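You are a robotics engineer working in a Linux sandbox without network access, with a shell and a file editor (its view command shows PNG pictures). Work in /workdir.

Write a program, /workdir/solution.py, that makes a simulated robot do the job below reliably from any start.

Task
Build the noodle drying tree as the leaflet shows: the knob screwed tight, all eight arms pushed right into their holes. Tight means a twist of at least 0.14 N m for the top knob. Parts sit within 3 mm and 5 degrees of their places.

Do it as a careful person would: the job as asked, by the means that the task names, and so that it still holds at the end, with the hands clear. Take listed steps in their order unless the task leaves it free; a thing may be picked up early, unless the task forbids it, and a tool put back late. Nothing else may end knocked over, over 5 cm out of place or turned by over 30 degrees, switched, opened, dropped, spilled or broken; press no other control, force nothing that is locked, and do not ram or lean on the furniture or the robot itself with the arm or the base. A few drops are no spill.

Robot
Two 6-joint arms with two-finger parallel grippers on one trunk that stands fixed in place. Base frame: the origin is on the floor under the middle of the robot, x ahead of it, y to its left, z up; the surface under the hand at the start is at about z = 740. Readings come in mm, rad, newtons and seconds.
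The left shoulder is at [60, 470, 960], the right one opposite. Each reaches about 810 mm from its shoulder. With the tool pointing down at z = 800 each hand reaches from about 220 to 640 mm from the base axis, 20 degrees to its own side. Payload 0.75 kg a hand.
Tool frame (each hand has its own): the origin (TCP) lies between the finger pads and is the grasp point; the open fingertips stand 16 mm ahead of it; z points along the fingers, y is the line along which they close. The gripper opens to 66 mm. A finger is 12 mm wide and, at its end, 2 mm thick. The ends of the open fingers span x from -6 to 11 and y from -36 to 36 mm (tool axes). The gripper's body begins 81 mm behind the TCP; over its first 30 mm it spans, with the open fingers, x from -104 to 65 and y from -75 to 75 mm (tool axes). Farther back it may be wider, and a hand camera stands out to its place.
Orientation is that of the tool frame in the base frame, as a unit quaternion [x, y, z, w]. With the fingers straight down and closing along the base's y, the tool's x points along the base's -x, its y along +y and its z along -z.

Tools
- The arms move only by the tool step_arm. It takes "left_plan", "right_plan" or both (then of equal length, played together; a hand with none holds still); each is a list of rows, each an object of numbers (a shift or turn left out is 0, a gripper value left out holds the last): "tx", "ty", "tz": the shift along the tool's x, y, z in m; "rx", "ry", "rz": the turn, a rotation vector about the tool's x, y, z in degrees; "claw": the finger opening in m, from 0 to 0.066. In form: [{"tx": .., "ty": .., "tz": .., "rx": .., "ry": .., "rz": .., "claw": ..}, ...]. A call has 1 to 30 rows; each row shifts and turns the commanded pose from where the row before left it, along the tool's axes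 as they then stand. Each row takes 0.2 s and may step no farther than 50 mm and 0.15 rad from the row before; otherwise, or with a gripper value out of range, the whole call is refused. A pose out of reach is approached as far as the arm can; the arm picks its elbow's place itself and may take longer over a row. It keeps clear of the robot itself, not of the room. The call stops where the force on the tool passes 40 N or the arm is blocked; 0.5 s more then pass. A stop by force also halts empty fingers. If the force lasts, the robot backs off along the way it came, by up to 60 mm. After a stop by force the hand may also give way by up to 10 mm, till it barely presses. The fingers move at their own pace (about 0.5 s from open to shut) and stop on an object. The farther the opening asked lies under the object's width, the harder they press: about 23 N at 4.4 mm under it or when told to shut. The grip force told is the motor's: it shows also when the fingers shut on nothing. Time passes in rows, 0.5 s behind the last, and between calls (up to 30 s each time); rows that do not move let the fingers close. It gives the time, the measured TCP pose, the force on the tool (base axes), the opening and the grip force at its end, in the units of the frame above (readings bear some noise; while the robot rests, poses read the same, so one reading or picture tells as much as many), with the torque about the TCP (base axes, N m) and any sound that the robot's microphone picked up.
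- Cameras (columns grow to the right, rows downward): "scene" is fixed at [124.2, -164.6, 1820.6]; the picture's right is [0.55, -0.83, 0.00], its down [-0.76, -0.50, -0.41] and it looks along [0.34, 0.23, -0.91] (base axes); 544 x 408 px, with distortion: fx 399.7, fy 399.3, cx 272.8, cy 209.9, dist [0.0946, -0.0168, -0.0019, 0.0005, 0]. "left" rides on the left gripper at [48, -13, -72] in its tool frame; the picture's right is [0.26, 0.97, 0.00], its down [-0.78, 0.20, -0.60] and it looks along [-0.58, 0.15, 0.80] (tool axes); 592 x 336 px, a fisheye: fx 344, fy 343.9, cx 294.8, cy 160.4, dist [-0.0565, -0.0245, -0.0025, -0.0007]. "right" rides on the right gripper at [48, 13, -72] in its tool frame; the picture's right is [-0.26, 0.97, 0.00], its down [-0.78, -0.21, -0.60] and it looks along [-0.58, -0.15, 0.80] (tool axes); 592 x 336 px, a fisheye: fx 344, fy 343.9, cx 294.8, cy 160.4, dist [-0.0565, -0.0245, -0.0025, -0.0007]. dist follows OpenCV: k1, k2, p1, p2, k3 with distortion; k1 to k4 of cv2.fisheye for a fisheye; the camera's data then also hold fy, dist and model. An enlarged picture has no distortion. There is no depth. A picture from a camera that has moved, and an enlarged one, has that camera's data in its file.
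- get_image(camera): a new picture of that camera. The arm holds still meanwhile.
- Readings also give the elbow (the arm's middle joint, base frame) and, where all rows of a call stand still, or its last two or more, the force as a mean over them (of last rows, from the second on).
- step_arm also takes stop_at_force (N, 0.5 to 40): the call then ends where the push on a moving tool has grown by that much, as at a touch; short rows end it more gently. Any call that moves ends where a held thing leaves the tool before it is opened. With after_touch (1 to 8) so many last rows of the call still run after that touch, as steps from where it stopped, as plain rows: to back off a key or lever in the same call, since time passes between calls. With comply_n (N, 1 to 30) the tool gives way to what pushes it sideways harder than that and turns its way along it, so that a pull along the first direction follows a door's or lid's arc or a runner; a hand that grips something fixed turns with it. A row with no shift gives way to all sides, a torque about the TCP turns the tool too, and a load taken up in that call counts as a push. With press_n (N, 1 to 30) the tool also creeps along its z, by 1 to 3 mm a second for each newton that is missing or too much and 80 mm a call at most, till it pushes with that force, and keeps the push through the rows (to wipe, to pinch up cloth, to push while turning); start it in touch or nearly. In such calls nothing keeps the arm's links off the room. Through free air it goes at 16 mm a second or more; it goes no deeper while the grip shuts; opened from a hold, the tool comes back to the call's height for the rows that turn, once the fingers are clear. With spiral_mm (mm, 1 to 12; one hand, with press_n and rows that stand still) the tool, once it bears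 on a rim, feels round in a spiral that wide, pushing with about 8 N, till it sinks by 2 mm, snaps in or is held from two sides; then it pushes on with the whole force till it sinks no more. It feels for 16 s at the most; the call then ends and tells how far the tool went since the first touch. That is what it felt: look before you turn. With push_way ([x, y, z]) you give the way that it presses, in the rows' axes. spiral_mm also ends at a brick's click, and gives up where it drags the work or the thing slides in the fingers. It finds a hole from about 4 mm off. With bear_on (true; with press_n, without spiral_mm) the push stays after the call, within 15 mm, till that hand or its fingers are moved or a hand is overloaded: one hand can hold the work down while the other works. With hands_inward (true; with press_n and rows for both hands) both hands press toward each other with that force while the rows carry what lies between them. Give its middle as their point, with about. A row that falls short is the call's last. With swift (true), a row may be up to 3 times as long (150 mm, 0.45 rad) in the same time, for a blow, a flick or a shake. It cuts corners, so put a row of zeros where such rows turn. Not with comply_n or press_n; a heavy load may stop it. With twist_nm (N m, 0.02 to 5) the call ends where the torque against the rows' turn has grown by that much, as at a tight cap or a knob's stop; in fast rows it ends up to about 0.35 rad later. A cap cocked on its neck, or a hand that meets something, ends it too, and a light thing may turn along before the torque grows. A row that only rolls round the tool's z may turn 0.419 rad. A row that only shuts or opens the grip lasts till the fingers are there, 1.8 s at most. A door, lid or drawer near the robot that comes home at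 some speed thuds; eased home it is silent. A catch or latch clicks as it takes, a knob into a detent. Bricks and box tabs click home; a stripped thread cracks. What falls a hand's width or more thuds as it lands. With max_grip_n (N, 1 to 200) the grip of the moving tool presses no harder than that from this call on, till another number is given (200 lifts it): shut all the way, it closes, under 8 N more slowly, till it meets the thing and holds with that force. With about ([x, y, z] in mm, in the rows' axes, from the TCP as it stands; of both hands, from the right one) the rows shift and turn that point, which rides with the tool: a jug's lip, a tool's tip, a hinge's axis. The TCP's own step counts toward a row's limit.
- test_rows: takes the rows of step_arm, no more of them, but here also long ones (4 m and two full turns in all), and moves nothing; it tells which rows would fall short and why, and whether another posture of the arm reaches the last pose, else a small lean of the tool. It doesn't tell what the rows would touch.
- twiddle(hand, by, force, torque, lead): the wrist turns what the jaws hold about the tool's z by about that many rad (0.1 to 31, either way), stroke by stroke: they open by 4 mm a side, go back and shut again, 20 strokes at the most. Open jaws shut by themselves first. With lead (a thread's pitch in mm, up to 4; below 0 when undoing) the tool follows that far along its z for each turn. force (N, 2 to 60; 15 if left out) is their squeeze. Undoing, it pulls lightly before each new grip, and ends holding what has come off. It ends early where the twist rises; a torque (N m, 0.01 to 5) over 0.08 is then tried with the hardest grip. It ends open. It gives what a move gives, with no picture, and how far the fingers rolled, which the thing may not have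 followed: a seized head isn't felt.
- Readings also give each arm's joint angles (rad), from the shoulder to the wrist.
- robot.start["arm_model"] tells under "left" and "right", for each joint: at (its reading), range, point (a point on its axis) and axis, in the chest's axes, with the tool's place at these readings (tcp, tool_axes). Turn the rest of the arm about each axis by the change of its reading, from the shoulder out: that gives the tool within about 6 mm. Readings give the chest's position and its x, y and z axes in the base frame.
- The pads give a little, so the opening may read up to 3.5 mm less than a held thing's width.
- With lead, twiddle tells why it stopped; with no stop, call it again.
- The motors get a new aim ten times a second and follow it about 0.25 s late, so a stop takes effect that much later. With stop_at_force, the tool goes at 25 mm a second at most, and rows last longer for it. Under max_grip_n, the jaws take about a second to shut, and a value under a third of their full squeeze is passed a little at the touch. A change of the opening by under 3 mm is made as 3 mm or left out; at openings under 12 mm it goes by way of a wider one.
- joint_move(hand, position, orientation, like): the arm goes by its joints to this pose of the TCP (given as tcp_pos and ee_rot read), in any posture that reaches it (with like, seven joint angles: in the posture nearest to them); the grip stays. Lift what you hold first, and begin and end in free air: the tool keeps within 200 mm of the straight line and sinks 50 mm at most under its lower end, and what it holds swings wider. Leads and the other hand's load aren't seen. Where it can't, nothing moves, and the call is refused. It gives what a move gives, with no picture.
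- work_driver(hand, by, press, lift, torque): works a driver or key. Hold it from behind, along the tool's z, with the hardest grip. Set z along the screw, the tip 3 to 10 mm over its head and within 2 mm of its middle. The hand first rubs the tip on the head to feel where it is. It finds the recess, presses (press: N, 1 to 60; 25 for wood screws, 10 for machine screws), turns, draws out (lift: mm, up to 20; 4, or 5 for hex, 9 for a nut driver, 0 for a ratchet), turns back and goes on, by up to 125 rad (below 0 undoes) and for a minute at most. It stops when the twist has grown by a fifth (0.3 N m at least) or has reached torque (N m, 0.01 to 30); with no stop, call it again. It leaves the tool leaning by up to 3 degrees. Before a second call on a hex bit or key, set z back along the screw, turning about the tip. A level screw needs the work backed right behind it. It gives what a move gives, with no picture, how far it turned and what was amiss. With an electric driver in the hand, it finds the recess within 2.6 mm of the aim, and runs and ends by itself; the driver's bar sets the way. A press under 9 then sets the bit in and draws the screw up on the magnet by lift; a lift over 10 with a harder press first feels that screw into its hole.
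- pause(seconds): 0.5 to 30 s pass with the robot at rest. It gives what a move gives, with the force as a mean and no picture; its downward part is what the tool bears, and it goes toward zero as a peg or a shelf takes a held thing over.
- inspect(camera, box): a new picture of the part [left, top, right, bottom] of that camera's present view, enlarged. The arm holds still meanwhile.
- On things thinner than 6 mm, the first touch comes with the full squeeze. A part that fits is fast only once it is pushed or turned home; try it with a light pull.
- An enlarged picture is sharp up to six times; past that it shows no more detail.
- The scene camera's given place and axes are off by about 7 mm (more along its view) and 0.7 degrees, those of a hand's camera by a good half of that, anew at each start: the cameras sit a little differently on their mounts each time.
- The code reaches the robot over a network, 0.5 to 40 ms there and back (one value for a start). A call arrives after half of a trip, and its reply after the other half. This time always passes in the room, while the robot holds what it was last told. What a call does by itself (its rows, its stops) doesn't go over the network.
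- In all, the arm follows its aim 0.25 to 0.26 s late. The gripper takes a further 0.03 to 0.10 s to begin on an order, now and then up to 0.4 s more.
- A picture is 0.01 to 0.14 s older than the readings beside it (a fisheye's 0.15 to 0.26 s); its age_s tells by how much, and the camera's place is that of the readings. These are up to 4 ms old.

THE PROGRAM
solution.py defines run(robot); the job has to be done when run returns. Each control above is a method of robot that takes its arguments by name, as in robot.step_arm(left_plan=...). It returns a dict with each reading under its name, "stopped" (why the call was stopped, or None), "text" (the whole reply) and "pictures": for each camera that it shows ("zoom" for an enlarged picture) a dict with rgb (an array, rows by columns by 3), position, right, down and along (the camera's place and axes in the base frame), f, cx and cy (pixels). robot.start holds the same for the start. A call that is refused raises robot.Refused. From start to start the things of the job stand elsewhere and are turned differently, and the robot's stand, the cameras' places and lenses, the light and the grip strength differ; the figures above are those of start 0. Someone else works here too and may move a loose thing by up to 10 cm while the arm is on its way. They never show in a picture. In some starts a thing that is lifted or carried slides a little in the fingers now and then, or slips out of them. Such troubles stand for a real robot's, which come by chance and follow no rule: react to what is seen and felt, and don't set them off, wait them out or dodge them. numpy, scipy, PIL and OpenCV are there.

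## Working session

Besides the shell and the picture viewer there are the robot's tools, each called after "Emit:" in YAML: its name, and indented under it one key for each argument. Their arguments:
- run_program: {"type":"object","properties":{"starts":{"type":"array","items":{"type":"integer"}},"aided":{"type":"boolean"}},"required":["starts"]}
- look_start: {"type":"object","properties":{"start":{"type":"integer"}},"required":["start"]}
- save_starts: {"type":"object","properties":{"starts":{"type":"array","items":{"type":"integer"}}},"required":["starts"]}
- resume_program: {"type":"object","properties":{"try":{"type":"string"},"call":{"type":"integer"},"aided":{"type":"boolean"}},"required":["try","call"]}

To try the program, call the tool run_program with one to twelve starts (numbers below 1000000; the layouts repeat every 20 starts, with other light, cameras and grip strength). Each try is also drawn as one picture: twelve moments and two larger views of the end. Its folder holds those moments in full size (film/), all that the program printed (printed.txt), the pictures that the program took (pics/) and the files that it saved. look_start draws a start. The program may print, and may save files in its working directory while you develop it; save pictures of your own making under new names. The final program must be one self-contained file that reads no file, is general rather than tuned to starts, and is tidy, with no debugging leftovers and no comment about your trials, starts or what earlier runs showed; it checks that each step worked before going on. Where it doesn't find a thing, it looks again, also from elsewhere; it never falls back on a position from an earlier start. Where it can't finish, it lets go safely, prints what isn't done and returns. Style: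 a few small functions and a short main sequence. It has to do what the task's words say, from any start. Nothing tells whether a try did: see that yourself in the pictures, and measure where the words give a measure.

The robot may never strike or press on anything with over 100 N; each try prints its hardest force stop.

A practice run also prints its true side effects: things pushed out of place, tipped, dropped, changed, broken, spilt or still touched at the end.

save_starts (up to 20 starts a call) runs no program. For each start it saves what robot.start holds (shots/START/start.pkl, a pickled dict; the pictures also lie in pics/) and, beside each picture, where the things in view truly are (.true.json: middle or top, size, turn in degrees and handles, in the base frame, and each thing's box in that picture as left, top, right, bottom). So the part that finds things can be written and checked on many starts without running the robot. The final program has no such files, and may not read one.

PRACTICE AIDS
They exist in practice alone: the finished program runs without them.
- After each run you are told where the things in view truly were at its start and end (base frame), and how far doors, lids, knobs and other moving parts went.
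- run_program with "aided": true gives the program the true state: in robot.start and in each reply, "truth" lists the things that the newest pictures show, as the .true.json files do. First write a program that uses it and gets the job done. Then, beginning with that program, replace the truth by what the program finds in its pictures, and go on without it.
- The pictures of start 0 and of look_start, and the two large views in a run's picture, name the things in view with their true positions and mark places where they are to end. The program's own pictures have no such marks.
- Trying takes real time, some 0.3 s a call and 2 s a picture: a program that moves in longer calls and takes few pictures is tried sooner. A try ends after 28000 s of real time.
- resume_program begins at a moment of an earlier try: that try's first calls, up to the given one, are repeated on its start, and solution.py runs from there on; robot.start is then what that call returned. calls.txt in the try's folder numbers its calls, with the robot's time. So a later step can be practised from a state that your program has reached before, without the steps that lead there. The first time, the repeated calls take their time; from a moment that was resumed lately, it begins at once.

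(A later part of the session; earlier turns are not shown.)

```bash
cd /workdir; cat src/70_build.py
```

```text
# ---------------------------------------------------------------- seating a part

# For each part of the stack: the heights on the post of its middle and of where it enters, and its pitch.
STACK = {'long sleeve': (-40.5, 98.5, 15), 'dark hub': (21.5, 98.5, 90), 'short sleeve': (53.5, 98.5, 15),
         'red hub': (85.5, 98.5, 90), 'washer': (103.0, 114.5, 15), 'knob': (121.5, 114.5, 15)}
STUD_TOP, HOLE_DEPTH, THREAD_PITCH, STROKE, TIGHT, KNOB_GRIP = 114.5, 18.0, 1.0, 2.6, 0.25, 8.0
# How far each part can shift and turn on what carries it, from the base outward.
PLAY = {'post': spread(0, [0, 0, 2]), 'long sleeve': spread([0.7, 0.7, 0], 0), 'dark hub': spread(0, [0, 0, 1]),
        'short sleeve': spread([0.7, 0.7, 0], 0), 'red hub': spread(0, [0, 0, 1]), 'washer': spread([0.3, 0.3, 0], 0),
        'knob': spread(0, 0)}
# How far out of its seat a part may measure, and how a dowel droops in its hole.
SLACK, DROOP, MOST_TIP = 2.0, 3 * DEG, 1.6 * DEG


def post_seat(shop):
    return Seat('post', shop['base'], pose([0, 0, half_length('post') - 8]), 24, 32, 90)


def stack_seat(shop, kind):
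    middle, entry, pitch = STACK[kind]
    foot = middle - half_length(kind)
    return Seat(kind, shop['post'], pose([0, 0, middle]), entry - foot, STUD_TOP + 6 - foot, pitch)


def dowel_seats(shop, hub):
    """A hub's four seats, the far ones first."""
    holes = [hole_pose(FIRST_HOLE[hub] + k * np.pi / 2) for k in range(4)]
    seats = [Seat('dowel', shop[hub], backed(hole, HOLE_DEPTH - half_length('dowel')), HOLE_DEPTH, HOLE_DEPTH + 18, 15) for hole in holes]
    return sorted(seats, key=lambda seat: -seat.T[0, 3])


def stand_upright(shop):
    """Take the post to be upright again. It is loose in the base, and tips under the lightest push."""
    post = shop['post']
    post.place = post_seat(shop).place @ pose(R=yawed(bearing(post.place[:3, 0])))


def tree_play(shop, sway, tilt):
    """The spreads of the base and of what it carries, with the post tipping by that many degrees."""
    riders = [thing for kind in PLAY for thing in shop.all(kind) if thing.rides_on(shop['base'])]
    return {shop['base']: sway} | {thing: PLAY[thing.kind] + spread(0, [tilt, tilt, 0]) * (thing.kind == 'post') for thing in riders}


def measure(shop, views, part, play, sway, shaky=(), tilt=0.0):
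    """Fit a part and the tree to the views. The spreads widen if nothing fits."""
    stood = {thing: thing.place for thing in shop.things}
    for scale in (1, 3):
        found = shop.refine(views, tree_play(shop, sway * scale, tilt * scale) | {part: play * scale}, shaky, 6 * scale)
        if found.pop(part) > SEEN and max(found.values()) > SEEN:
            return
        for thing, place in stood.items():
            thing.place = place
    raise Unseen(f'the {part.kind} or the tree is not seen where it should be')


def outlook(part, seat):
    """The point to watch while a part goes into its seat, and the points to have in view."""
    height = seat.entry + 10 if part.kind == 'dowel' else seat.height(part)
    end = seat.above(height - half_length(part.kind))[:3, 3]
    return end, np.vstack([around(end, 70 if part.kind == 'dowel' else 50), part.corners[norm(part.corners - end) < 160]])


def sight(shop, arm, part, seat):
    """Measure a held part against the tree, with the other hand's camera from two sides. Returns its last view."""
    observer, (end, points), views, level = shop.partner(arm), outlook(part, seat), [], part.kind == 'dowel'
    arm.relax()
    for azimuth, dip, distance in ((-25, 15, 240), (25, 55, 240)) if level else ((45, 20, 200), (-25, 20, 200)):
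        shop.watch(observer, [end], azimuth, dip, distance, [part, *shop.all('post'), shop['base']], views)
        views.append(shop.look(observer, points))
    play = spread(3, {'knob': 0, 'post': [3, 3, 0.6]}.get(part.kind, 3))
    measure(shop, views + [shop.look(arm)], part, play, spread([3, 3, 2], [0, 0, 1]), views, 0.5 * level)
    return views[-1]


def wiggle(arm, part, seat, height):
    """Push on toward that height in small circles, twisting to and fro."""
    circles = [pose(yawed(a) @ [1.5, 0, 0], yawed(2.5 * DEG * np.sin(a / 2))) for a in range(13)] + [np.eye(4)]
    path = [arm.solve(seat.above(height) @ circle @ inv(part.place), arm.q) for circle in circles]
    arm.follow([q for q in path if q is not None])


def enter(arm, part, seat):
    """Start a held part into its seat. The knob catches on the stud by a light push."""
    if part.entered and seat.height(part) < seat.entry + 1:
        return
    seat.close_in(part, seat.hover, 2)
    arm.glide(seat.tool(part, seat.entry + 6), 3, learn=0.6)
    seat.close_in(part, seat.entry + 3.5, 8)
    seat.close_in(part, seat.entry - 3.5, 1)
    if part.kind not in ('knob', 'dowel'):
        arm.glide(seat.tool(part, seat.entry - 9), 1.5)
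        if seat.height(part) > seat.entry - 5:
            wiggle(arm, part, seat, seat.entry - 10)
            if seat.height(part) > seat.entry - 5:
                back_out(arm, part, seat)
    part.entered = True


def back_out(arm, part, seat):
    arm.glide(seat.tool(part, seat.hover + 4), 4)
    part.entered = False
    raise Trouble(f'the {part.kind} did not go in')


def height_seen(shop, dowel, seat, view):
    """A held dowel's height over its seat, by another look from where the view was taken."""
    again = shop.look(view.arm, view.points)
    again.T = view.T @ inv(view.told) @ again.told
    found = shop.refine([again], tree_play(shop, spread([0.7, 0.7, 0], 0), 2) | {dowel: spread(0.5, 1)}, reach=10)
    if max(found[thing] for thing in (seat.anchor, shop['red hub'], shop['knob'])) < SEEN:
        stand_upright(shop)
        raise Trouble('the top of the tree is not seen where it should be')
    return seat.height(dowel)


def pressing_pose(shop, arm, dowel, shifts):
    """The easiest free pose for shut fingertips on the knob, while the other hand makes these shifts, and a posture over it."""
    room, options = Room(shop, arm), []
    for shift in shifts:
        room.make_way(shift)
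    for lean, aside in itertools.product(range(25, 76, 10), range(-90, 91, 15)):
        T = pose(-2 * dowel.axis) @ on_knob(shop, arm, lean, aside)
        high = arm.solve(lifted(T, 25))
        if high is not None and arm.straight(high, lifted(T, -30), 14):
            options.append((strain(high) + abs(lean - 35) / 60 + abs(aside) / 90, T, high))
    for _, T, high in sorted(options, key=lambda option: option[0]):
        if room.clearance(high, 0) > 8 and room.clearance(arm.solve(lifted(T, 6), high), 0) > 2 and room.route(high, 0, 12):
            return T, high
    raise Trouble(f'the {arm.side} hand cannot reach the knob')


@contextmanager
def steadying(shop, arm, dowel, shifts):
    """Keep a finger pressed on the knob, and give its hand's view of the tree.

    The post and the red hub are loose: left free, they rock the arms out of their holes.
    """
    T, high = pressing_pose(shop, arm, dowel, shifts)
    arm.set_gap(0)
    shop.travel(arm, high)
    try:
        arm.settle(lifted(T, 20), 2)
        arm.glide(lifted(T, 6), 3)
        arm.settle(lifted(T, 2), 2)
        arm.play([{}] * 8, press_n=5, push_way=(-arm.T[2, :3]).tolist(), bear_on=True)
        view = shop.look(arm)
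        found = shop.refine([view], {shop[kind]: spread(0, 0) for kind in ('base', *STACK)}, [view])
        if abs(gap_to(T, arm.T)[2]) > 6 or max(found.values()) < SEEN:
            raise Trouble('the finger does not rest on the knob')
        yield view
    finally:
        arm.swing(arm.q)
        arm.glide(lifted(arm.T, 25), 3)


def push_in(shop, arm, dowel, seat, view):
    """Push a held dowel toward the bottom of its hole, following the hole as the post tips. Returns the height that is left."""
    height = height_seen(shop, dowel, seat, view)
    for _ in range(7):
        tip = norm(shop['post'].axis[:2])
        if height < 1 or tip > MOST_TIP:
            break
        arm.glide(seat.tool(dowel, max(height - (7 if height < seat.entry - 3 else 3.5), -2.5)), 1.5)
        height = height_seen(shop, dowel, seat, view)
    stand_upright(shop)
    return height


def insert(shop, arm, dowel, seat, view):
    """Put a held dowel in its hole, ease the post back and let go."""
    for _ in range(3):
        enter(arm, dowel, seat)
        height = push_in(shop, arm, dowel, seat, view)
        if height < 3:
            break
        arm.glide(seat.tool(dowel, height + 5), 1.5)
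    else:
        back_out(arm, dowel, seat)
    if seat.height(dowel) < height - 2.5:
        arm.glide(seat.tool(dowel, height - 1), 1.5)
    dowel.ride_on(seat.anchor)
    dowel.T = seat.above(0)
    let_go(arm, dowel)


def push_home(shop, dowel, seat):
    """Take a dowel that stands out of its hole, and push it in."""
    arm, grip, opening = choose_hand(shop, dowel, ways_to_go_on(shop, dowel, seat))
    dowel.ride_on(shop['base'])
    view = come_up(shop, arm, dowel, grip, opening)
    if shop.refine([view], {shop['base']: spread([3, 3, 2], 0), dowel: spread(0.5, 1)}, reach=8)[dowel] < SEEN:
        raise Trouble('the dowel is no longer where it was')
    with steadying(shop, shop.partner(arm), dowel, [run_up(dowel) * arm.T[:3, 2], -(seat.height(dowel) + 4) * dowel.axis]) as view:
        close_on(arm, dowel, grip)
        seat.take_spin_of(dowel)
        insert(shop, arm, dowel, seat, view)


def lower(arm, part, seat):
    for height in [*np.arange(seat.height(part) - 30, 8, -30), -2.5]:
        arm.glide(seat.tool(part, height), 5)


def regrip(shop, arm, knob):
    """Roll back with open fingers and take the knob again where it is seen: the post is loose, and leans."""
    knob.ride_on(None)
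    arm.set_gap(WIDTHS['knob'] + 16)
    arm.roll(STROKE)
    if not confirm(shop, [shop.look(arm)], knob, reach=8):
        let_go(arm, knob)
        raise Trouble('the knob is not seen between the fingers')
    arm.settle(pose(knob.at + KNOB_GRIP * UP, arm.T[:3, :3]))
    arm.relax()
    arm.set_gap(0)
    knob.ride_on(arm)
    if not holds(arm, knob):
        raise Trouble('the knob is no longer between the fingers')


def tighten(arm, knob):
    """Turn on in small steps. Returns whether the twist got high enough."""
    for _ in range(12):
        if arm.roll(arm.command[5] - 0.04) or not holds(arm, knob):
            break
        if abs(arm.call('pause', seconds=0.5)[f'{arm.side}_moment'][2]) > TIGHT:
            return True
    return False


def screw_down(shop, arm, knob):
    """Turn the knob stroke by stroke till it resists, then tighten it."""
    for _ in range(14):
        arm.relax()
        start = arm.q[5]
        resists = arm.roll(-STROKE, 0.25, twist_nm=0.08)
        knob.T = lifted(knob.T, -THREAD_PITCH * (start - arm.q[5]) / (2 * np.pi))
        if resists and holds(arm, knob) and tighten(arm, knob):
            arm.roll(arm.command[5] + 0.05, 0.03)
            return
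        regrip(shop, arm, knob)
    knob.entered = False
    raise Trouble('the knob does not get tight')


def seat_part(shop, arm, part, seat):
    """Put a held part in its seat and let go, or else pass it on. A knob held aslant is only started on the stud."""
    if not seat.engages(part) and not carry(shop, arm, part, seat):
        return hand_over(shop, arm, part, seat) if part.kind == 'dowel' else put_down(shop, arm, part, stopovers(shop, arm, seat))
    seat.take_spin_of(part)
    view = sight(shop, arm, part, seat)
    if part.kind == 'dowel':
        if sum(dowel.carrier is shop['red hub'] for dowel in shop.all('dowel')) < 2:
            return insert(shop, arm, part, seat, view)
        with steadying(shop, view.arm, part, [-(seat.height(part) + 4) * part.axis, retreat(arm, part)]) as view:
            return insert(shop, arm, part, seat, view)
    enter(arm, part, seat)
    shop.park(view.arm)
    if part.kind == 'knob' and part.axis @ arm.T[:3, 2] < -0.95:
        screw_down(shop, arm, part)
        seat.fastened = True
    elif part.kind != 'knob':
        lower(arm, part, seat)
    part.ride_on(seat.anchor)
    let_go(arm, part)


def see_on_post(shop, arm, part, seat):
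    """Measure a part of the stack. It may have stayed where the hand left it, or slid on."""
    poses = [seat.above(height) for height in np.arange(0, max(seat.height(part), 0) + 5, 5)]
    points = np.vstack([apply(T, part.shape.corners) for T in poses])
    shop.watch(arm, [points.mean(0)], 0, 20, 200 + 0.6 * np.ptp(points[:, 2]), [part, seat.anchor, *shop.all('post')])
    view = shop.look(arm, np.vstack([points, around(apply(poses[0], -half_length(part.kind) * UP), 60)]))
    likeliest(shop, [view], part, poses, spread(2, [0.5, 0.5, 2]))
    part.T = min(poses, key=lambda T: norm(T[:3, 3] - part.at))
    measure(shop, [view], part, spread([0.4, 0.4, 3], [0, 0, 2]), spread([2, 2, 0], [0, 0, 1]), [view])
    part.T = seat.above(seat.height(part) * (seat.height(part) > SLACK))


def see_in_hub(shop, arm, dowel, seat):
    """Measure a dowel in its hole, where it droops: first its line, then where on that line it ends."""
    stand_upright(shop)
    foot, views = seat.above(0) @ dowel.pivot, []
    dowel.T = nudged(foot, np.r_[0, 0, 0, DROOP * np.cross(UP, foot[:3, 2])]) @ inv(dowel.pivot)
    ends = apply(dowel.T, [[0, 0, -40], [0, 0, 75]])
    for azimuth, dip in (0, 70), (20, 30):
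        shop.watch(arm, ends, azimuth, dip, 290, [dowel], views)
        views.append(shop.look(arm, np.vstack([around(ends[1], 25), around(seat.anchor.at, 45)])))
    measure(shop, views, dowel, spread(0.5, [2, 2, 3]), spread([2, 2, 0.5], [0, 0, 1]), views, 0.5)
    dowel.shape = DOWEL_END
    likeliest(shop, views, dowel, [backed(dowel.T, -height) for height in range(-2, 13, 2)], spread(1, 0), 3)
    dowel.shape = SHAPES['dowel']


def is_seated(shop, part, seat):
    """Look at a part that has been let go in its seat."""
    arm, base = shop.nearest_first(part.at)[0], shop['base']
    part.ride_on(seat.anchor)
    base.T = lifted(base.T, TABLE + half_length('base') - base.at[2])
    shop.park(shop.partner(arm))
    try:
        (see_in_hub if part.kind == 'dowel' else see_on_post)(shop, arm, part, seat)
    except Unseen:
        shop.lose(part)
        raise
    seated = seat.fastened and seat.height(part) < SLACK
    part.ride_on(seat.anchor if seated else None)
    return seated


def give_up_grip(shop, part, seat):
    """Leave a held part in its seat if it has gone in some way, else on the table."""
    arm = part.carrier
    if not part.entered or part.kind == 'dowel' and seat.height(part) > 8:
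        if part.entered:
            arm.glide(seat.tool(part, seat.hover), 4)
        return set_aside(shop, part)
    part.ride_on(seat.anchor)
    let_go(arm, part)


def mount(shop, seat):
    """Take the next step toward having a part in the seat. Returns whether it is there."""
    part = next((t for t in shop.all(seat.kind) if isinstance(t.carrier, Arm) or seat.engages(t)), None)
    if part is None:
        fetch(shop, find(shop, seat.kind), seat)
    elif isinstance(part.carrier, Arm):
        part.attempts += 1
        if part.attempts > 3:
            give_up_grip(shop, part, seat)
        else:
            seat_part(shop, part.carrier, part, seat)
    elif is_seated(shop, part, seat):
        return True
    else:
        (push_home if part.kind == 'dowel' else fetch)(shop, part, seat)
    return False


# ---------------------------------------------------------------- the job

def work_spot(shop):
    """Where the base should stand for a hand to reach down on the knob, and the parts that are in its way there."""
    base, boards = shop['base'], [thing for thing in shop.things if 'board' in thing.kind]
    parts = [thing for thing in shop.things if thing.kind in STACK]
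    shifts = np.array([(0, 0, 0)] + [(x, y, 0) for x in range(-280, 100, 10) for y in range(-280, 281, 10)])
    rim = apply(base.T, frame(150, 150, 0).outline(UP, 15)[0])
    left, right = (level_span(base.at + shifts, arm.shoulder) for arm in (shop.left, shop.right))
    reach, near = np.minimum(left, right + 10), base.at[0] + shifts[:, 0]
    overhang = (shop.table_edge + 8 - rim[:, 0].min() - shifts[:, 0]).clip(0)
    cost = reach.clip(490) + 3 * (reach - 525).clip(0) + 0.3 * np.maximum(left, right) + 2 * (left - 630).clip(0) + 1.5 * overhang
    cost += 3 * (max(335, shop.table_edge + 75) - near).clip(0) + 30 - shop.room_at(rim + shifts[:, None], parts, 99).min(1).clip(0, 30)
    free, best = shop.room_at(rim + shifts[:, None], boards, 45).min(1), (cost[0] - 20, shifts[0], [])
    for k in np.argsort(cost):
        way = rim + np.linspace(0, shifts[k], 15)[:, None]
        if cost[k] < best[0] and free[k] > 8 and shop.room_at(way, boards, 45).min() > min(free[0] - 1, 8):
            blocking = [part for part in parts if part.shape.distance(apply(inv(part.T), way[1:].reshape(-1, 3) * [1, 1, 0] + part.at * UP)) < 6]
            best = min(best, (cost[k] + 50 * len(blocking), shifts[k], blocking), key=lambda option: option[0])
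    return best[1:]


def move_tree(shop):
    """Take the next step toward having the base at the work spot. Returns whether it stands there."""
    locate_base(shop)
    shift, blocking = work_spot(shop)
    if part := shop.load(shop.left) or shop.load(shop.right) or (blocking and locate(shop, blocking[0])):
        set_aside(shop, part, [Thing('base', pose(share * shift) @ shop['base'].T) for share in (0.5, 1)])
    elif shift.any() and not blocking:
        drag(shop, shift)
    return not shift.any()


def drag(shop, shift):
    """Drag the base by the post. The arm gives under the load, so a second pull makes up for what is missing."""
    base, post, level = shop['base'], shop['post'], np.array([1, 1, 0, 0, 0, 0])
    place, seat = post.place, Seat('post', None, pose(shift) @ post.T, 0, 0, 360)
    try:
        arm = pick(shop, post, ((arm, seat, DRAGGING_GRIPS) for arm in shop.nearest_first(seat.T[:3, 3])), lift=0)
    finally:
        post.carrier, post.place = base, place
    start, goal = arm.T, pose(shift) @ arm.T
    try:
        arm.glide(goal, 6)
        arm.glide(nudged(goal, gap_to(arm.T, goal) * level), 3)
    finally:
        base.T = nudged(base.T, gap_to(start, arm.T) * level)
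        let_go(arm, post)


def recover(shop, seat=None):
    """After trouble: note what has left a hand, and see whether the base has moved."""
    for arm in shop.left, shop.right:
        part = shop.load(arm)
        if part and not holds(arm, part):
            if seat and seat.engages(part) and seat.height(part) < seat.entry:
                part.ride_on(seat.anchor)
                part.T = part.T if part.kind in ('knob', 'dowel') else seat.above(0)
            else:
                shop.lose(part)
            let_go(arm, part)
    if shop.all('base') and not any(part.entered for part in shop.things if isinstance(part.carrier, Arm)):
        locate_base(shop)


def persist(shop, step, *seat, tries=16):
    """Repeat a step till it reports that it is done. Returns whether it did so at once."""
    for k in range(tries):
        try:
            if step(shop, *seat):
                return k == 0
        except Trouble as trouble:
            print(f'Trying again: {trouble}.')
            with suppress(Trouble):
                recover(shop, *seat)
    raise Hopeless('it did not work out in many tries')


def build(shop):
    """Build the tree in the leaflet's order, naming each step as it is done."""
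    persist(shop, survey, tries=3)
    persist(shop, mount, post_seat(shop))
    yield 'post'
    persist(shop, move_tree)
    for kind in STACK:
        persist(shop, mount, stack_seat(shop, kind))
        yield kind
    seats = [seat for hub in FIRST_HOLE for seat in dowel_seats(shop, hub)]
    for seat in seats:
        persist(shop, mount, seat)
        yield 'arm'
    for _ in range(4):
        if all([persist(shop, mount, seat) for seat in reversed(seats)]):
            yield 'last check of the arms'
            return
    raise Hopeless('the arms keep creeping out of their holes')


def clear_hands(shop):
    for arm in shop.left, shop.right:
        with suppress(Trouble):
            if part := shop.load(arm):
                set_aside(shop, part)
        with suppress(Trouble):
            shop.park(arm)


def run(robot):
    shop, to_do = Workshop(robot), ['post', *STACK, *['arm'] * 8, 'last check of the arms']
    try:
        for step in build(shop):
            to_do.remove(step)
    except Hopeless as reason:
        print(f'Stopped: {reason}. Not done: {", ".join(to_do)}.')
    clear_hands(shop)
```

```bash
cd /workdir; cat src/10_geometry.py src/20_parts.py
```

```text
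"""Builds the noodle drying tree with two arms.

The parts are found by fitting their outlines to the edges in the pictures. The arms
are calibrated on the same outlines. One hand then places each part while the other
hand's camera watches. Units: mm, rad and N, unless a name says degrees.
"""
import heapq
import itertools
from contextlib import contextmanager, suppress
from copy import copy
from functools import cache, cached_property

import cv2
import numpy as np
from scipy.spatial import ConvexHull
from scipy.spatial.transform import Rotation

TABLE = 740.0
UP = np.array([0.0, 0.0, 1.0])
DEG = np.pi / 180


class Trouble(Exception):
    """A step did not work out."""


class Unseen(Trouble):
    """The pictures do not show a thing where it should be."""


class Hopeless(Exception):
    """Something cannot be done, however often it is tried."""


# ---------------------------------------------------------------- poses

def turn(v):
    return cv2.Rodrigues(np.asarray(v, float))[0]


def turn_of(R):
    return Rotation.from_matrix(R).as_rotvec()


def yawed(angle):
    return turn([0, 0, angle])


def pose(p=(0, 0, 0), R=None):
    T = np.eye(4)
    T[:3, 3] = p
    if R is not None:
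        T[:3, :3] = R
    return T


def twist(x):
    return pose(x[:3], turn(x[3:6]))


def nudged(T, x):
    """T shifted by x[:3] and turned about its origin by x[3:], in base axes."""
    return pose(T[:3, 3] + x[:3], turn(x[3:6]) @ T[:3, :3])


def slid(T, x):
    """T shifted by x[:2] in the level and turned about the vertical by x[2]."""
    return nudged(T, [x[0], x[1], 0, 0, 0, x[2]])


def lifted(T, height):
    return pose(height * UP) @ T


def gap_to(A, B):
    return np.r_[B[:3, 3] - A[:3, 3], turn_of(B[:3, :3] @ A[:3, :3].T)]


def inv(T):
    return pose(-T[:3, :3].T @ T[:3, 3], T[:3, :3].T)


def apply(T, points):
    return np.asarray(points, float) @ T[:3, :3].T + T[:3, 3]


def norm(v):
    return np.linalg.norm(v, axis=-1)


def unit(v):
    return v / np.linalg.norm(v, axis=-1, keepdims=True)


def bearing(v):
    return np.arctan2(v[1], v[0])


def wrap(angle, period=2 * np.pi):
    return (angle + period / 2) % period - period / 2


def pointing(azimuth, lean):
    """Tool axes with level jaws: fingers down, then raised by lean toward azimuth."""
    return yawed(azimuth) @ turn([0, np.pi - lean, 0])


def around(point, radius):
    return point + radius * np.r_[np.eye(3), -np.eye(3)]


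def backed(T, distance):
    return T @ pose([0, 0, -distance])


def level_span(a, b):
    return norm((a - b)[..., :2])


def aligning(a, b):
    """The least turn that takes direction a to direction b."""
    axis = np.cross(a, b)
    return turn(axis / (norm(axis) + 1e-12) * np.arctan2(norm(axis), a @ b))


# ---------------------------------------------------------------- shapes

class Solid:
    """A convex body, as bounding planes and as points on its surface."""

    def __init__(self, corners):
        self.corners = np.array(corners, float)
        self.hull = ConvexHull(self.corners)
        self.planes = np.unique(self.hull.equations.round(4), axis=0)
        self.middle = self.corners.mean(0)
        self.radius = norm(self.corners - self.middle).max()

    @cached_property
    def skin(self):
        points, step = [], max(5.0, self.radius / 12)
        for a, b, c in self.corners[self.hull.simplices]:
            n = int(max(norm(a - b), norm(b - c), norm(c - a)) / step) + 1
            points += [a + (b - a) * i / n + (c - a) * j / n for i in range(n + 1) for j in range(n + 1 - i)]
        points = np.vstack([self.corners, points])
        return points[np.unique(np.round(points / step), axis=0, return_index=True)[1]]

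    def heights(self, points):
        return points @ self.planes[:, :3].T + self.planes[:, 3]

    def hides(self, eye, points):
        ways, middle = unit(points - eye), self.middle - eye
        if not len(points) or middle @ middle - np.max(ways @ middle, initial=0) ** 2 > self.radius ** 2:
            return np.zeros(len(points), bool)
        a, b = self.heights(points) + 0.1, self.heights(eye) + 0.1
        cut = a / (a - b + 1e-12)
        enters = np.where(a > 0, np.where(b > 0, 2, cut), 0).max(1)
        return enters < np.where((a <= 0) & (b > 0), cut, 1).min(1)


class Shape:
    """Straight edges, rings and round walls that show in pictures, and solids that hide them."""

    def __init__(self, lines=(), rings=(), walls=(), solids=()):
        self.lines, self.rings, self.walls, self.solids = list(lines), list(rings), list(walls), list(solids)

    def __add__(self, other):
        return Shape(self.lines + other.lines, self.rings + other.rings,
                     self.walls + other.walls, self.solids + other.solids)

    def bulk(self):
        return Shape(solids=self.solids)

    @cached_property
    def corners(self):
        return np.vstack([solid.corners for solid in self.solids])

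    @cached_property
    def skin(self):
        return np.vstack([solid.skin for solid in self.solids])

    def outline(self, eye, step):
        """Points on the edges as seen from eye, and the edges' directions there."""
        lines, limbs = list(self.lines), []
        for z0, r0, z1, r1 in self.walls:
            cosine = (r0 - (r0 - r1) / (z1 - z0) * (eye[2] - z0)) / (norm(eye[:2]) + 1e-9)
            limb = np.arccos(np.clip(cosine, -1, 1))
            if limbs and limbs[-1][0] == (z0, r0) and abs(limb - limbs[-1][1]) > 0.01:
                arc = np.linspace(limbs[-1][1], limb, int(abs(limb - limbs[-1][1]) * 8) + 2)
                spans = [[(a, z0, r0), (b, z0, r0)] for a, b in zip(arc, arc[1:])]
            else:
                spans = []
            spans += [[(limb, z0, r0), (limb, z1, r1)]] * int(abs(cosine) < 1)
            lines += [[yawed(bearing(eye) + side * a) @ [r, 0, z] for a, z, r in span] for span in spans for side in (1, -1)]
            limbs.append(((z1, r1), limb))
        points, ways = [np.zeros((0, 3))], [np.zeros((0, 3))]
        for a, b in np.reshape(np.array(lines, float), (-1, 2, 3)):
            n = int(np.clip(norm(b - a) / step, 1, 250))
            points.append(a + (b - a) * (np.arange(n)[:, None] + 0.5) / n)
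            ways.append(np.tile(unit(b - a), (n, 1)))
        for T, r in self.rings:
            a = np.linspace(0, 2 * np.pi, int(np.clip(2 * np.pi * r / step, 10, 250)), endpoint=False)
            points.append(apply(T, np.c_[r * np.cos(a), r * np.sin(a), 0 * a]))
            ways.append(np.c_[-np.sin(a), np.cos(a), 0 * a] @ T[:3, :3].T)
        return np.vstack(points), np.vstack(ways)

    def distance(self, points):
        """How near the points come to the solids; below zero inside, never overrated."""
        least = 40.0
        for solid in self.solids:
            away = points - solid.middle
            near = points[np.einsum('ij,ij->i', away, away) < (solid.radius + max(least, 0)) ** 2]
            if len(near):
                least = min(least, solid.heights(near).max(1).min())
        return least


def box(xs, ys, zs):
    return Shape(solids=[Solid(list(itertools.product(xs, ys, zs)))])


def frame(width, depth, z):
    corners = np.array([[1, 1, 1], [-1, 1, 1], [-1, -1, 1], [1, -1, 1]]) * [width / 2, depth / 2, z]
    return Shape([(corners[i - 1], corners[i]) for i in range(4)])


def block(width, depth, z0, z1):
    low, high = frame(width, depth, z0), frame(width, depth, z1)
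    uprights = Shape([(a[0], b[0]) for a, b in zip(low.lines, high.lines)])
    return low + high + uprights + box((-width / 2, width / 2), (-depth / 2, depth / 2), (z0, z1))


def rings(*levels):
    return Shape(rings=[(pose([0, 0, z]), r) for z, r in levels])


def turned(*profile):
    """A round body from its (z, radius) profile, without rims."""
    a = np.linspace(0, 2 * np.pi, 32, endpoint=False)
    corners = np.vstack([np.c_[r * np.cos(a), r * np.sin(a), z + 0 * a] for z, r in profile])
    return Shape(walls=[p + q for p, q in zip(profile, profile[1:])], solids=[Solid(corners)])


def drum(height, radius):
    profile = (-height / 2, radius), (height / 2, radius)
    return turned(*profile) + rings(*profile)


# ---------------------------------------------------------------- the parts and the hand

def hole_pose(angle):
    """A side hole's mouth in its hub's frame, z pointing out."""
    return pose(R=yawed(angle)) @ pose([30, 0, 0], turn([0, np.pi / 2, 0]))


def hub(first_hole):
    holes = [(backed(hole_pose(first_hole + k * np.pi / 2), 0.05), 5.7) for k in range(4)]
    return drum(24, 30) + frame(14.4, 14.4, 12) + frame(14.4, 14.4, -12) + Shape(rings=holes)


def sleeve(height):
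    return drum(height, 16) + rings((height / 2, 11), (-height / 2, 11))


FIRST_HOLE = {'dark hub': 0.0, 'red hub': np.pi / 4}
KNOB_PROFILE = (-14.5, 9.8), (-3.5, 15.0), (7.5, 15.0), (14.5, 9.0)
SHAPES = {
    'parts board': block(260, 290, -4, 4),
    'dowel board': block(200, 290, -4, 4),
    'base': block(150, 150, -8, 16) + block(146, 146, -16, -8).bulk() + frame(15.8, 15.8, 16),
    'post': block(13.75, 13.75, -114.5, 98.5) + turned((98.5, 2.8), (114, 2.8)),
    'long sleeve': sleeve(100),
    'dark hub': hub(FIRST_HOLE['dark hub']),
    'short sleeve': sleeve(40),
    'red hub': hub(FIRST_HOLE['red hub']),
    'washer': drum(9, 20) + rings((4.5, 3.3), (-4.5, 3.3)),
    'knob': turned(*KNOB_PROFILE) + rings(*KNOB_PROFILE, (-14.5, 3.3)),
    'dowel': turned((-70, 3.2), (-67.7, 4.5), (67.7, 4.5), (70, 3.2)) + rings((-70, 3.2), (70, 3.2)),
}
DOWEL_END = turned((60, 4.5), (67.7, 4.5), (70, 3.2)) + rings((70, 3.2))
# The post's two cradles and the dowels' two rails stand on their boards.
SHAPES['parts board'] += box((-70, -60), (103, 127), (4, 18)) + box((60, 70), (103, 127), (4, 18))
SHAPES['dowel board'] += box((-49, -41), (-133, 133), (4, 19)) + box((41, 49), (-133, 133), (4, 19))


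def half_length(kind):
    return -SHAPES[kind].corners[:, 2].min()


def finger(side):
    """One finger, y counted from its pad."""
    levels = (16, -1, 10, 2), (-36, -24, 29, 22), (-50, -32, 33, 25), (-58, -28, 28, 25), (-75, -23, 23, 25)
    return Shape(solids=[Solid([(x, side * y, z) for z, x0, x1, thick in levels for x in (x0, x1) for y in (0, thick)])])


def finger_edges(side):
    edges = [(-1.5, 0, 14.8), (-20.5, 5.3, -39.2)], [(-1.5, 0, 14.8), (9.5, 0, 14.8)], [(9.5, 2, 14.8), (15.6, 15.9, -16.9)]
    return Shape([np.array(edge) * [1, side, 1] for edge in edges])


FINGERTIP = np.array([10.5, 0, 15.5])
FINGERS = {side: finger(side) for side in (1, -1)}
FINGER_EDGES = {side: finger_edges(side) for side in (1, -1)}
PALM = {side: box((-27, 27), (-76, 76), (-106, -73)) + box((-38, 30), (-32, 32), (-230, -100))
        + box((-104, -42), (-24, 24), (-135, -86)) + box((42, 66), lens_housing, (-88, -66))
        for side, lens_housing in (('left', (-27, -3)), ('right', (3, 27)))}
FOREARM_SHAPE = box((-320, 25), (-35, 35), (-30, 30))


class Thing:
    """A part or board. T is its pose in the base frame, z along its axis; it rides on its carrier.

    One that is not sure has been seen from afar only; one that has entered is started in its seat.
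    """

    def __init__(self, kind, T, sure=True):
        self.kind, self.shape, self.carrier, self.place = kind, SHAPES[kind], None, T
        self.sure, self.entered, self.attempts, self.taken_from = sure, False, 0, None

    @property
    def corners(self):
        return apply(self.T, self.shape.corners)

    @property
    def T(self):
        return self.carrier.T @ self.place if self.carrier else self.place

    @T.setter
    def T(self, T):
        place = inv(self.carrier.T) @ T if self.carrier else T
        self.place = pose(place[:3, 3], turn(turn_of(place[:3, :3])))

    @property
    def at(self):
        return self.T[:3, 3]

    @property
    def axis(self):
        return self.T[:3, 2]

    @property
    def pivot(self):
        """The point in its own frame that it tips about: a seated part's foot, else the middle."""
        return pose([0, 0, -half_length(self.kind) * isinstance(self.carrier, Thing)])

    def ride_on(self, carrier):
        T = self.T
        self.carrier = carrier
        self.T = T

    def level_out(self, within=np.pi):
        """Take the axis to be upright or level, if it is that nearly so."""
        exact = unit(self.axis * (UP if abs(self.axis[2]) > 0.7 else 1 - UP))
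        if exact @ self.axis > np.cos(within):
            self.T = pose(self.at, aligning(self.axis, exact) @ self.T[:3, :3])

    def rides_on(self, carrier):
        return self.carrier is carrier or (isinstance(self.carrier, Thing) and self.carrier.rides_on(carrier))
```

```bash
cd /workdir; cat src/30_vision.py src/40_arm.py
```

```text
# ---------------------------------------------------------------- pictures

RED, GREEN, BLUE = range(3)
LAB_WEIGHTS = np.float32([1, 1.5, 1.5])
# Bevels and glare shift whole edges, so an outline is placed no better than this, however many points it has.
EDGE_BIAS = 0.1
# The share of an outline that has to find an edge, where a thing is expected.
SEEN = 0.25


class Lens:
    def __init__(self, picture):
        self.size = np.array(picture['rgb'].shape[1::-1])
        self.f = np.array([picture['f'], picture.get('fy', picture['f'])])
        self.c = np.array([picture['cx'], picture['cy']])
        self.model, self.dist = picture.get('model'), picture.get('dist')
        axes = np.column_stack([picture['right'], picture['down'], picture['along']])
        self.told = pose(picture['position'], Rotation.from_matrix(axes).as_matrix())

    def pixels(self, points):
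        """Where points given in the camera's frame show."""
        x = points[..., :2] / np.maximum(points[..., 2:], 1e-3)
        r2, k = np.sum(x * x, -1, keepdims=True) + 1e-12, self.dist
        if self.model == 'fisheye':
            t = np.minimum(np.arctan(np.sqrt(r2)), 1.25)
            x = x * t * np.polyval([k[3], k[2], k[1], k[0], 1], t * t) / np.sqrt(r2)
        return x * self.f + self.c

    def shows(self, pixels, margin=3):
        return np.all((pixels > margin) & (pixels < self.size - 1 - margin), -1)

    def window(self, points):
        """The box to enlarge for a look at points given in the camera's frame."""
        pixels = self.pixels(points)
        low, high = pixels.min(0), pixels.max(0)
        half = max((high - low).max() / 2, self.size[0] / 12)
        middle = np.clip((low + high) / 2, 12, self.size - 12)
        return [int(v) for v in np.r_[np.maximum(middle - half, 0), np.minimum(middle + half, self.size)]]


class View(Lens):
    """A picture; T is the best guess of its camera's pose, screens are the robot's parts in it."""

    def __init__(self, picture, T=None, screens=()):
        super().__init__(picture)
        self.picture, self.screens = picture, list(screens)
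        self.T = self.told if T is None else T

    @cached_property
    def lab(self):
        lab = cv2.cvtColor(self.picture['rgb'].astype(np.float32) / 255, cv2.COLOR_RGB2Lab)
        return cv2.GaussianBlur(lab * LAB_WEIGHTS, (0, 0), 0.8)

    def shrunk(self, factor, hidden=()):
        """A coarser copy, with the shapes at the hidden poses (base frame) as further screens."""
        size = np.round(self.size / (factor if factor > 1.2 else 1)).astype(int)
        f, c = self.f * size / self.size, (self.c + 0.5) * size / self.size - 0.5
        rgb = cv2.resize(self.picture['rgb'], size, interpolation=cv2.INTER_AREA)
        return View(dict(self.picture, rgb=rgb, f=f[0], fy=f[1], cx=c[0], cy=c[1]), self.T,
                    self.screens + [(shape, inv(self.T) @ T) for shape, T in hidden])

    def pixels_of(self, points):
        return self.pixels(apply(inv(self.T), points))

    @cached_property
    def clear(self):
        """1 where no screen blocks the view, else 0."""
        clear = np.pad(np.ones(self.size[::-1] - 4, np.float32), 2)
        for shape, M in self.screens:
            for solid in shape.solids:
                points = apply(M, solid.skin)
                pixels = self.pixels(points[points[:, 2] > 15])
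                if len(pixels):
                    cv2.fillConvexPoly(clear, cv2.convexHull(np.int32(pixels)), 0)
        return clear

    def outline(self, shape, M, others=(), step=4.0):
        """The visible edge points of a shape at M (camera frame), their pixels and normals."""
        eye = inv(M)[:3, 3]
        points, ways = shape.outline(eye, step * max(norm(eye), 70) / self.f[0])
        seen = apply(M, points)
        keep = (seen[:, 2] > 15) & self.shows(self.pixels(seen))
        for other, N in [(shape, M), *others, *(self.screens if shape.solids else ())]:
            if other.solids and keep.any():
                N = inv(N)
                for solid in other.solids:
                    keep[keep] = ~solid.hides(N[:3, 3], apply(N, seen[keep]))
        pixels = self.pixels(seen[keep])
        along = unit(self.pixels(seen[keep] + 0.1 * ways[keep] @ M[:3, :3].T) - pixels + 1e-9)
        return points[keep], pixels, along[:, ::-1] * [1, -1]

    def edges_near(self, pixels, normals, reach):
        """The four strongest edges across each outline point: their offsets and how sure they are."""
        steps = np.arange(-np.ceil(reach) - 2, np.ceil(reach) + 3)
        line = pixels[:, None] + normals[:, None] * steps[:, None]
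        along = normals[:, None, ::-1] * [1, -1]
        profile = sum(cv2.remap(self.lab, np.float32(line + side * along), None, cv2.INTER_LINEAR,
                                borderMode=cv2.BORDER_REPLICATE) for side in (-1.5, 0, 1.5)) / 3
        slope = norm(profile[:, 2:] - profile[:, :-2]) / 2
        a, b, c = slope[:, :-2], slope[:, 1:-1], slope[:, 2:]
        peaks = np.where((b >= a) & (b > c), b, 0)
        offsets = steps[2:-2] + np.clip(0.5 * (a - c) / np.minimum(a - 2 * b + c, -1e-6), -0.5, 0.5)
        best = np.argsort(-peaks, 1)[:, :4]
        peaks = np.take_along_axis(peaks, best, 1)
        sure = peaks ** 2 / (peaks ** 2 + 1.2 ** 2) * np.sqrt(peaks / (peaks[:, :1] + 1e-6))
        return np.take_along_axis(offsets, best, 1), sure


class Plan:
    """Views laid flat on the level z and averaged: the colours, and the edges by their direction."""

    def __init__(self, views, low, high, z, grain, hidden=()):
        x, y = np.meshgrid(np.arange(low[0], high[0], grain), np.arange(low[1], high[1], grain))
        self.grain, self.points = grain, np.stack([x, y, z + 0 * x], -1)
        self.colours, self.edges, self.cover = 0, 0, 0
        for view in views:
            view = view.shrunk(grain * view.f[0] / norm(self.points.mean((0, 1)) - view.T[:3, 3]), hidden)
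            seen = apply(inv(view.T), self.points)
            pixels = np.float32(view.pixels(seen))
            lab = cv2.remap(view.lab, pixels, None, cv2.INTER_LINEAR)
            clear = cv2.erode(cv2.remap(view.clear, pixels, None, cv2.INTER_NEAREST), None) * (seen[..., 2] > 0.5 * norm(seen))
            weight = np.float32(clear * (view.T[2, 3] - z) ** 2 / norm(seen) ** 3 * 400)
            gx, gy = (cv2.Sobel(lab, cv2.CV_32F, *d) / 8 for d in ((1, 0), (0, 1)))
            xx, xy, yy = ((a * b).sum(2) for a, b in ((gx, gx), (gx, gy), (gy, gy)))
            sure, angle = weight * (xx + yy) / (xx + yy + 6), 0.5 * np.arctan2(2 * xy, xx - yy)
            self.edges += np.array([sure * np.cos(angle - np.float32(k * np.pi / 12)) ** 12 for k in range(12)])
            self.colours += lab * weight[..., None]
            self.cover += weight
        self.colours /= self.cover[..., None] + 1e-6
        self.edges = np.array([cv2.GaussianBlur(edges / (self.cover + 0.1), (0, 0), 0.8) for edges in self.edges])

    def tint(self, more, less):
        """How much more there is of one colour channel than of another."""
        rgb = cv2.cvtColor(self.colours / LAB_WEIGHTS, cv2.COLOR_Lab2RGB) + 0.02
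        return np.log(rgb[..., more] / rgb[..., less]).clip(max=1)

    def rises(self, values):
        """For 24 directions: how surely the values rise that way."""
        gx, gy = (cv2.Sobel(values, cv2.CV_32F, *d) / 8 for d in ((1, 0), (0, 1)))
        scale = cv2.erode(np.float32(self.cover > 0.05), None) / np.sqrt(gx ** 2 + gy ** 2 + 0.03 ** 2)
        return np.array([scale * (gx * np.cos(a) + gy * np.sin(a)) for a in np.arange(24) * np.pi / 12])

    def scores(self, edges, points, ways):
        """For each place, how well the edges bear out an outline that is set down there."""
        steps = np.round(points[:, :2] / self.grain).astype(int)
        kinds = np.round(bearing(ways.T) / np.pi * 12 + 6).astype(int) % len(edges)
        rim, (rows, columns) = np.abs(steps).max(), self.cover.shape
        edges = np.pad(edges, [(0, 0), (rim, rim), (rim, rim)])
        return sum(edges[k, v:v + rows, u:u + columns] for k, (u, v) in zip(kinds, steps + rim)) / len(points)


def fit(pairs, model, spread, reaches, x=None):
    """Fit parameters x, each known beforehand to its spread, so that outlines lie on edges.

    pairs holds (view, shape), and model(x) gives each shape's pose in its view's frame.
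    Returns x and, for each pair, the share of its outline that found an edge and the outline's length.
    """
    spread = np.asarray(spread, float)
    x = np.zeros(len(spread)) if x is None else np.array(x, float)
    found, count = np.zeros(len(pairs)), np.zeros(len(pairs))
    for reach in reaches:
        poses, seen = model(x), []
        for i, (view, shape) in enumerate(pairs):
            others = [(s, N) for k, ((v, s), N) in enumerate(zip(pairs, poses)) if v is view and k != i and shape.solids]
            points, pixels, normals = view.outline(shape, poses[i], others)
            if len(points):
                seen.append((i, points, pixels, normals, *view.edges_near(pixels, normals, reach)))
        if not seen:
            break
        offsets, sure = (np.vstack([s[k] for s in seen]) for k in (4, 5))
        slopes = []
        for step in np.diag(spread) * 1e-4:
            moved = model(x + step) if step.max() > 1e-9 else poses
            slopes.append(np.concatenate([
                np.zeros(len(points)) if np.array_equal(moved[i], poses[i])
                else np.sum((pairs[i][0].pixels(apply(moved[i], points)) - pixels) * normals, 1) * 1e4
                for i, points, pixels, normals, _, _ in seen]))
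        J, start = np.transpose(slopes), x
        owner = np.concatenate([np.full(len(s[1]), s[0]) for s in seen])
        count = np.bincount(owner, minlength=len(pairs))
        bias = (count * [(EDGE_BIAS * view.f[0] / max(norm(M[:3, 3]), 70)) ** 2 for (view, _), M in zip(pairs, poses)])[owner, None]
        for width in reach * np.array([0.6, 0.5, 0.4, 0.35, 0.3, 0.3]):
            miss = offsets - (J @ ((x - start) / spread))[:, None]
            likely = sure * np.exp(-0.5 * (miss / width) ** 2)
            weight = likely / (likely.sum(1, keepdims=True) + 0.15) / (2 * width ** 2 + bias)
            x = x + spread * np.linalg.solve((J.T * weight.sum(1)) @ J + np.eye(len(x)),
                                             J.T @ (weight * miss).sum(1) - x / spread)
        found = np.bincount(owner, likely.max(1), len(pairs)) / np.maximum(count, 1)
    return x, found, count


# ---------------------------------------------------------------- the arms

UPPER_ARM, FOREARM, HAND, ELBOW_BEND = 305.8, 300.0, 199.7, 0.1963
TOOL_AXES = turn([0, np.pi / 2, 0])
# How far a joint's command has to lead it against friction, for a falling and a rising angle.
LEAD = np.array([[-0.12, -1.8, -0.78, -0.1, -0.3, -0.15], [0.16, -0.2, -0.1, 0.15, 0.2, 0.15]]) * DEG
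JITTER = np.array([0.05, 0.17, 0.12, 0.08, 0.08, 0.1]) * DEG
LEAST_MOVE = np.array([0.04, 0.04, 0.05, 0.15, 0.1, 0.2]) * DEG
ROW_KEYS = 'tx', 'ty', 'tz', 'rx', 'ry', 'rz'
OPEN = 66.0


def strain(q):
    """How awkward a posture is: near full stretch, near a straight wrist, or twisted."""
    return 0.15 / max(q[2] - 0.2, 0.01) + 0.15 / max(abs(q[4]) - 0.12, 0.01) + 0.15 * (q[3] ** 2 + 0.5 * q[5] ** 2)


class Arm:
    """One arm. Calibration sets the offsets of its joints, its shoulder's mount and its camera's."""

    def __init__(self, robot, side, readings):
        self.robot, self.side, self.readings = robot, side, readings
        self.sign = 1 if side == 'left' else -1
        self.mirror = np.array([self.sign, 1, 1, self.sign, 1, self.sign])
        model = readings['arm_model'][side]
        self.used = [j for j, (low, high) in enumerate(model['range']) if high > low]
        self.limits = np.array(model['range'])[self.used].T
        self.shoulder = np.round(np.add(readings['chest position'], model['point'][1]))
        self.rest = np.array([-0.7 * self.sign, -0.5, 2.2, 0.0, 1.2, 0.0])
        self.offset, self.mount = np.zeros(6), pose(self.shoulder)
        self.picture = readings['pictures'][side]
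        self.camera = self.told_camera = inv(self.told) @ Lens(self.picture).told
        self.forget_aim()

    def forget_aim(self):
        """After a stop, the robot goes on from where the arm stands."""
        self.extra_lead = np.zeros((2, 6))
        self.command = self.aim(self.q)

    def aim(self, q, ways=0):
        """The command that takes each joint to q as it falls (-1) or rises (1), or that holds it there (0)."""
        lead = LEAD * [1, 0.72 + np.sin(q[1] + ELBOW_BEND), 1, 1, 1, 1] + self.extra_lead
        return q - self.offset + lead.mean(0) + ways * (lead[1] - lead[0]) / 2

    def reading(self, name):
        return np.array(self.readings[f'{self.side}_{name}'])

    def angles(self, told):
        """The motors' angles, refined by a told tool pose. The right arm's are mirrored."""
        read = self.reading('joint angles')[self.used] * self.mirror
        fine = min(self.postures(self.mount @ pose(-self.shoulder) @ told), key=lambda q: norm(q - read), default=read)
        return fine if norm(fine - read) < 0.1 else read

    @property
    def told(self):
        return pose(self.reading('tcp_pos'), Rotation.from_quat(self.reading('ee_rot')).as_matrix())

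    @property
    def q(self):
        return self.angles(self.told) + self.offset

    @property
    def T(self):
        return self.forward(self.q)

    @property
    def gap(self):
        return float(self.reading('finger_gap'))

    def forearm(self, q):
        """The forearm's pose at the wrist, x along it."""
        waist, upper = yawed(-q[0]), q[1] + ELBOW_BEND
        axes = waist @ turn([0, q[1] + q[2] - np.pi / 2, 0])
        return self.mount @ pose(UPPER_ARM * waist @ [np.sin(upper), 0, np.cos(upper)] + FOREARM * axes[:, 0], axes)

    def forward(self, q):
        wrist = turn([-q[3], 0, 0]) @ turn([0, q[4], 0]) @ turn([-q[5], 0, 0])
        return self.forearm(q) @ pose(HAND * wrist[:, 0], wrist @ TOOL_AXES)

    def postures(self, T):
        """The two postures that put the tool at T, or none."""
        w = (T[:3, 3] - HAND * T[:3, 2] - self.mount[:3, 3]) @ self.mount[:3, :3]
        span = norm(w)
        if not 120 < span < UPPER_ARM + FOREARM - 3:
            return []
        at_shoulder = np.arccos((UPPER_ARM ** 2 + span ** 2 - FOREARM ** 2) / (2 * UPPER_ARM * span))
        at_elbow = np.arccos((UPPER_ARM ** 2 + FOREARM ** 2 - span ** 2) / (2 * UPPER_ARM * FOREARM))
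        q = [-bearing(w), np.arccos(w[2] / span) - at_shoulder - ELBOW_BEND, np.pi - at_elbow + ELBOW_BEND]
        M = self.forearm(q)[:3, :3].T @ T[:3, :3] @ TOOL_AXES.T
        return [np.array(q + [-np.arctan2(s * M[1, 0], -s * M[2, 0]), s * np.arccos(np.clip(M[0, 0], -1, 1)),
                              -np.arctan2(s * M[0, 1], s * M[0, 2])]) for s in (1, -1)]

    def solve(self, T, near=None):
        """The posture for T within the joints' ranges: the easiest one, or that nearest to near."""
        low, high = self.limits + self.offset + [[0.06], [-0.06]]
        return min((q for q in self.postures(T) if np.all((q > low) & (q < high))),
                   key=lambda q: strain(q) if near is None else norm(q - near), default=None)

    def viewing(self, point, azimuth, dip, distance, roll):
        """The posture in which the camera looks at a point, in that azimuth and that steeply down."""
        along = yawed(azimuth) @ [np.cos(dip), 0, -np.sin(dip)]
        R = turn(roll * along) @ pointing(azimuth, np.pi / 2 - dip) @ aligning(self.camera[:3, 2], UP)
        return self.solve(pose(point - distance * along - R @ self.camera[:3, 3], R))

    def straight(self, q, T, step):
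        """The postures on a straight line from posture q to the tool pose T, or None."""
        start, path = self.forward(q), [q]
        gap = gap_to(start, T)
        count = int(max(norm(gap[:3]), 300 * norm(gap[3:])) / step) + 1
        for k in range(1, count + 1):
            path.append(self.solve(nudged(start, gap * k / count), path[-1]))
            if path[-1] is None or abs(path[-1][4]) < 0.1 or np.abs(path[-1] - path[-2]).max() > 0.25 + step / 60:
                return None
        return path[1:]

    def body(self, q, gap):
        """The arm's shapes and their poses."""
        T = self.forward(q)
        fingers = [(FINGERS[side], T @ pose([0, side * gap / 2, 0])) for side in (1, -1)]
        return fingers + [(PALM[self.side], T), (FOREARM_SHAPE, self.forearm(q))]

    def call(self, name, **options):
        try:
            reply = getattr(self.robot, name)(**options)
        except self.robot.Refused as refusal:
            self.forget_aim()
            raise Trouble(f'the {self.side} arm refused: {refusal}')
        self.readings.update(reply)
        return reply

    def rows_to(self, command):
        before, self.command = self.command, command
        for count in itertools.count(1):
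            poses = [self.forward(before + (command - before) * k / count) for k in range(count + 1)]
            steps = [inv(A) @ B for A, B in zip(poses, poses[1:])]
            steps = np.array([np.r_[D[:3, 3] / 1000, turn_of(D[:3, :3]) / DEG] for D in steps])
            if norm(steps[:, :3]).max() < 0.049 and norm(steps[:, 3:]).max() < 8.4:
                return [dict(zip(ROW_KEYS, map(float, step))) for step in steps]

    def play(self, rows, **options):
        for k in range(0, len(rows), 30):
            reply = self.call('step_arm', **{f'{self.side}_plan': rows[k:k + 30]}, **options)
            if reply['stopped'] or 'out of reach' in reply['text']:
                self.forget_aim()
                raise Trouble(f"the {self.side} arm fell short: {reply['stopped'] or 'out of reach'}")

    def swing(self, q):
        """Go by the joints. This gets past a straight wrist, and ends the drift that relative rows build up."""
        self.extra_lead, like = np.zeros((2, 6)), np.zeros(7)
        self.command = self.aim(q)
        T, like[self.used] = pose(self.shoulder) @ inv(self.mount) @ self.forward(self.command), self.command * self.mirror
        reply = self.call('joint_move', hand=self.side, position=T[:3, 3].tolist(), like=like.tolist(),
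                          orientation=Rotation.from_matrix(T[:3, :3]).as_quat().tolist())
        if reply['stopped']:
            self.forget_aim()
            raise Trouble(f"the {self.side} arm fell short: {reply['stopped']}")

    def follow(self, path, learn=0.0):
        """Run through postures, leading each joint by its friction. In free air, learn that lead from the miss."""
        rows, start = [], self.q
        moving = np.abs(np.array(path) - start).max(0) > LEAST_MOVE
        for before, q in zip([start, *path], path):
            ways = moving * np.sign(q - before)
            for p in [q] if rows else [before, q]:
                rows += self.rows_to(self.aim(p, ways))
        self.play(rows + [{}] * 2)
        self.extra_lead += learn * np.array([ways < 0, ways > 0]) * np.clip(path[-1] - self.q, -0.01, 0.01)

    def glide(self, T, step=12.0, learn=0.0):
        path = self.straight(self.q, T, step)
        if path is None:
            raise Trouble(f'out of reach for the {self.side} arm')
        self.follow(path, learn)

    def settle(self, T, tries=6, tip=np.eye(4), along=1.0):
        """Bring the tool to T by short moves. The miss counts at the tip, a pose in the tool's frame; along weighs its z.

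        A stiff joint jumps as it starts, so it is held wherever the others can make up for it.
        """
        def miss(q):
            return gap_to(np.eye(4), inv(T @ tip) @ self.forward(q) @ tip) * [1, 1, along, 50, 50, 50]

        for k in range(tries):
            q, options = self.q, []
            J = np.transpose([miss(q + 1e-4 * step) - miss(q) for step in np.eye(6)]) / 1e-4
            for free in itertools.product([1], (0, 1), (0, 1), [1], [1], [1]):
                change = -np.linalg.solve((J * free).T @ (J * free) + 100 * np.eye(6), (J * free).T @ miss(q))
                options.append((np.hypot(norm(miss(q + change)), np.linalg.norm(J * free * JITTER)), change))
            expected, change = min(options, key=lambda option: option[0])
            if norm(miss(q)) < expected + 0.1 * k:
                break
            self.follow([q + change * share for share in (0.5, 1)], 0.5)

    def relax(self):
        """Aim between the leads, where friction holds the arm still."""
        self.play(self.rows_to(self.aim(self.q)))

    def roll(self, to, step=0.4, **options):
        """Turn the last joint alone. Returns why it was stopped, if it was."""
        count = int(abs(to - self.command[5]) / step) + 1
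        rows = [{'rz': float((self.command[5] - to) / count / DEG)}] * count
        stopped = self.call('step_arm', **{f'{self.side}_plan': rows}, **options)['stopped']
        self.command = np.r_[self.command[:5], to]
        if stopped:
            self.forget_aim()
        return stopped

    def set_gap(self, gap):
        self.play([{'claw': float(np.clip(gap, 0, OPEN)) / 1000}, {}])
```

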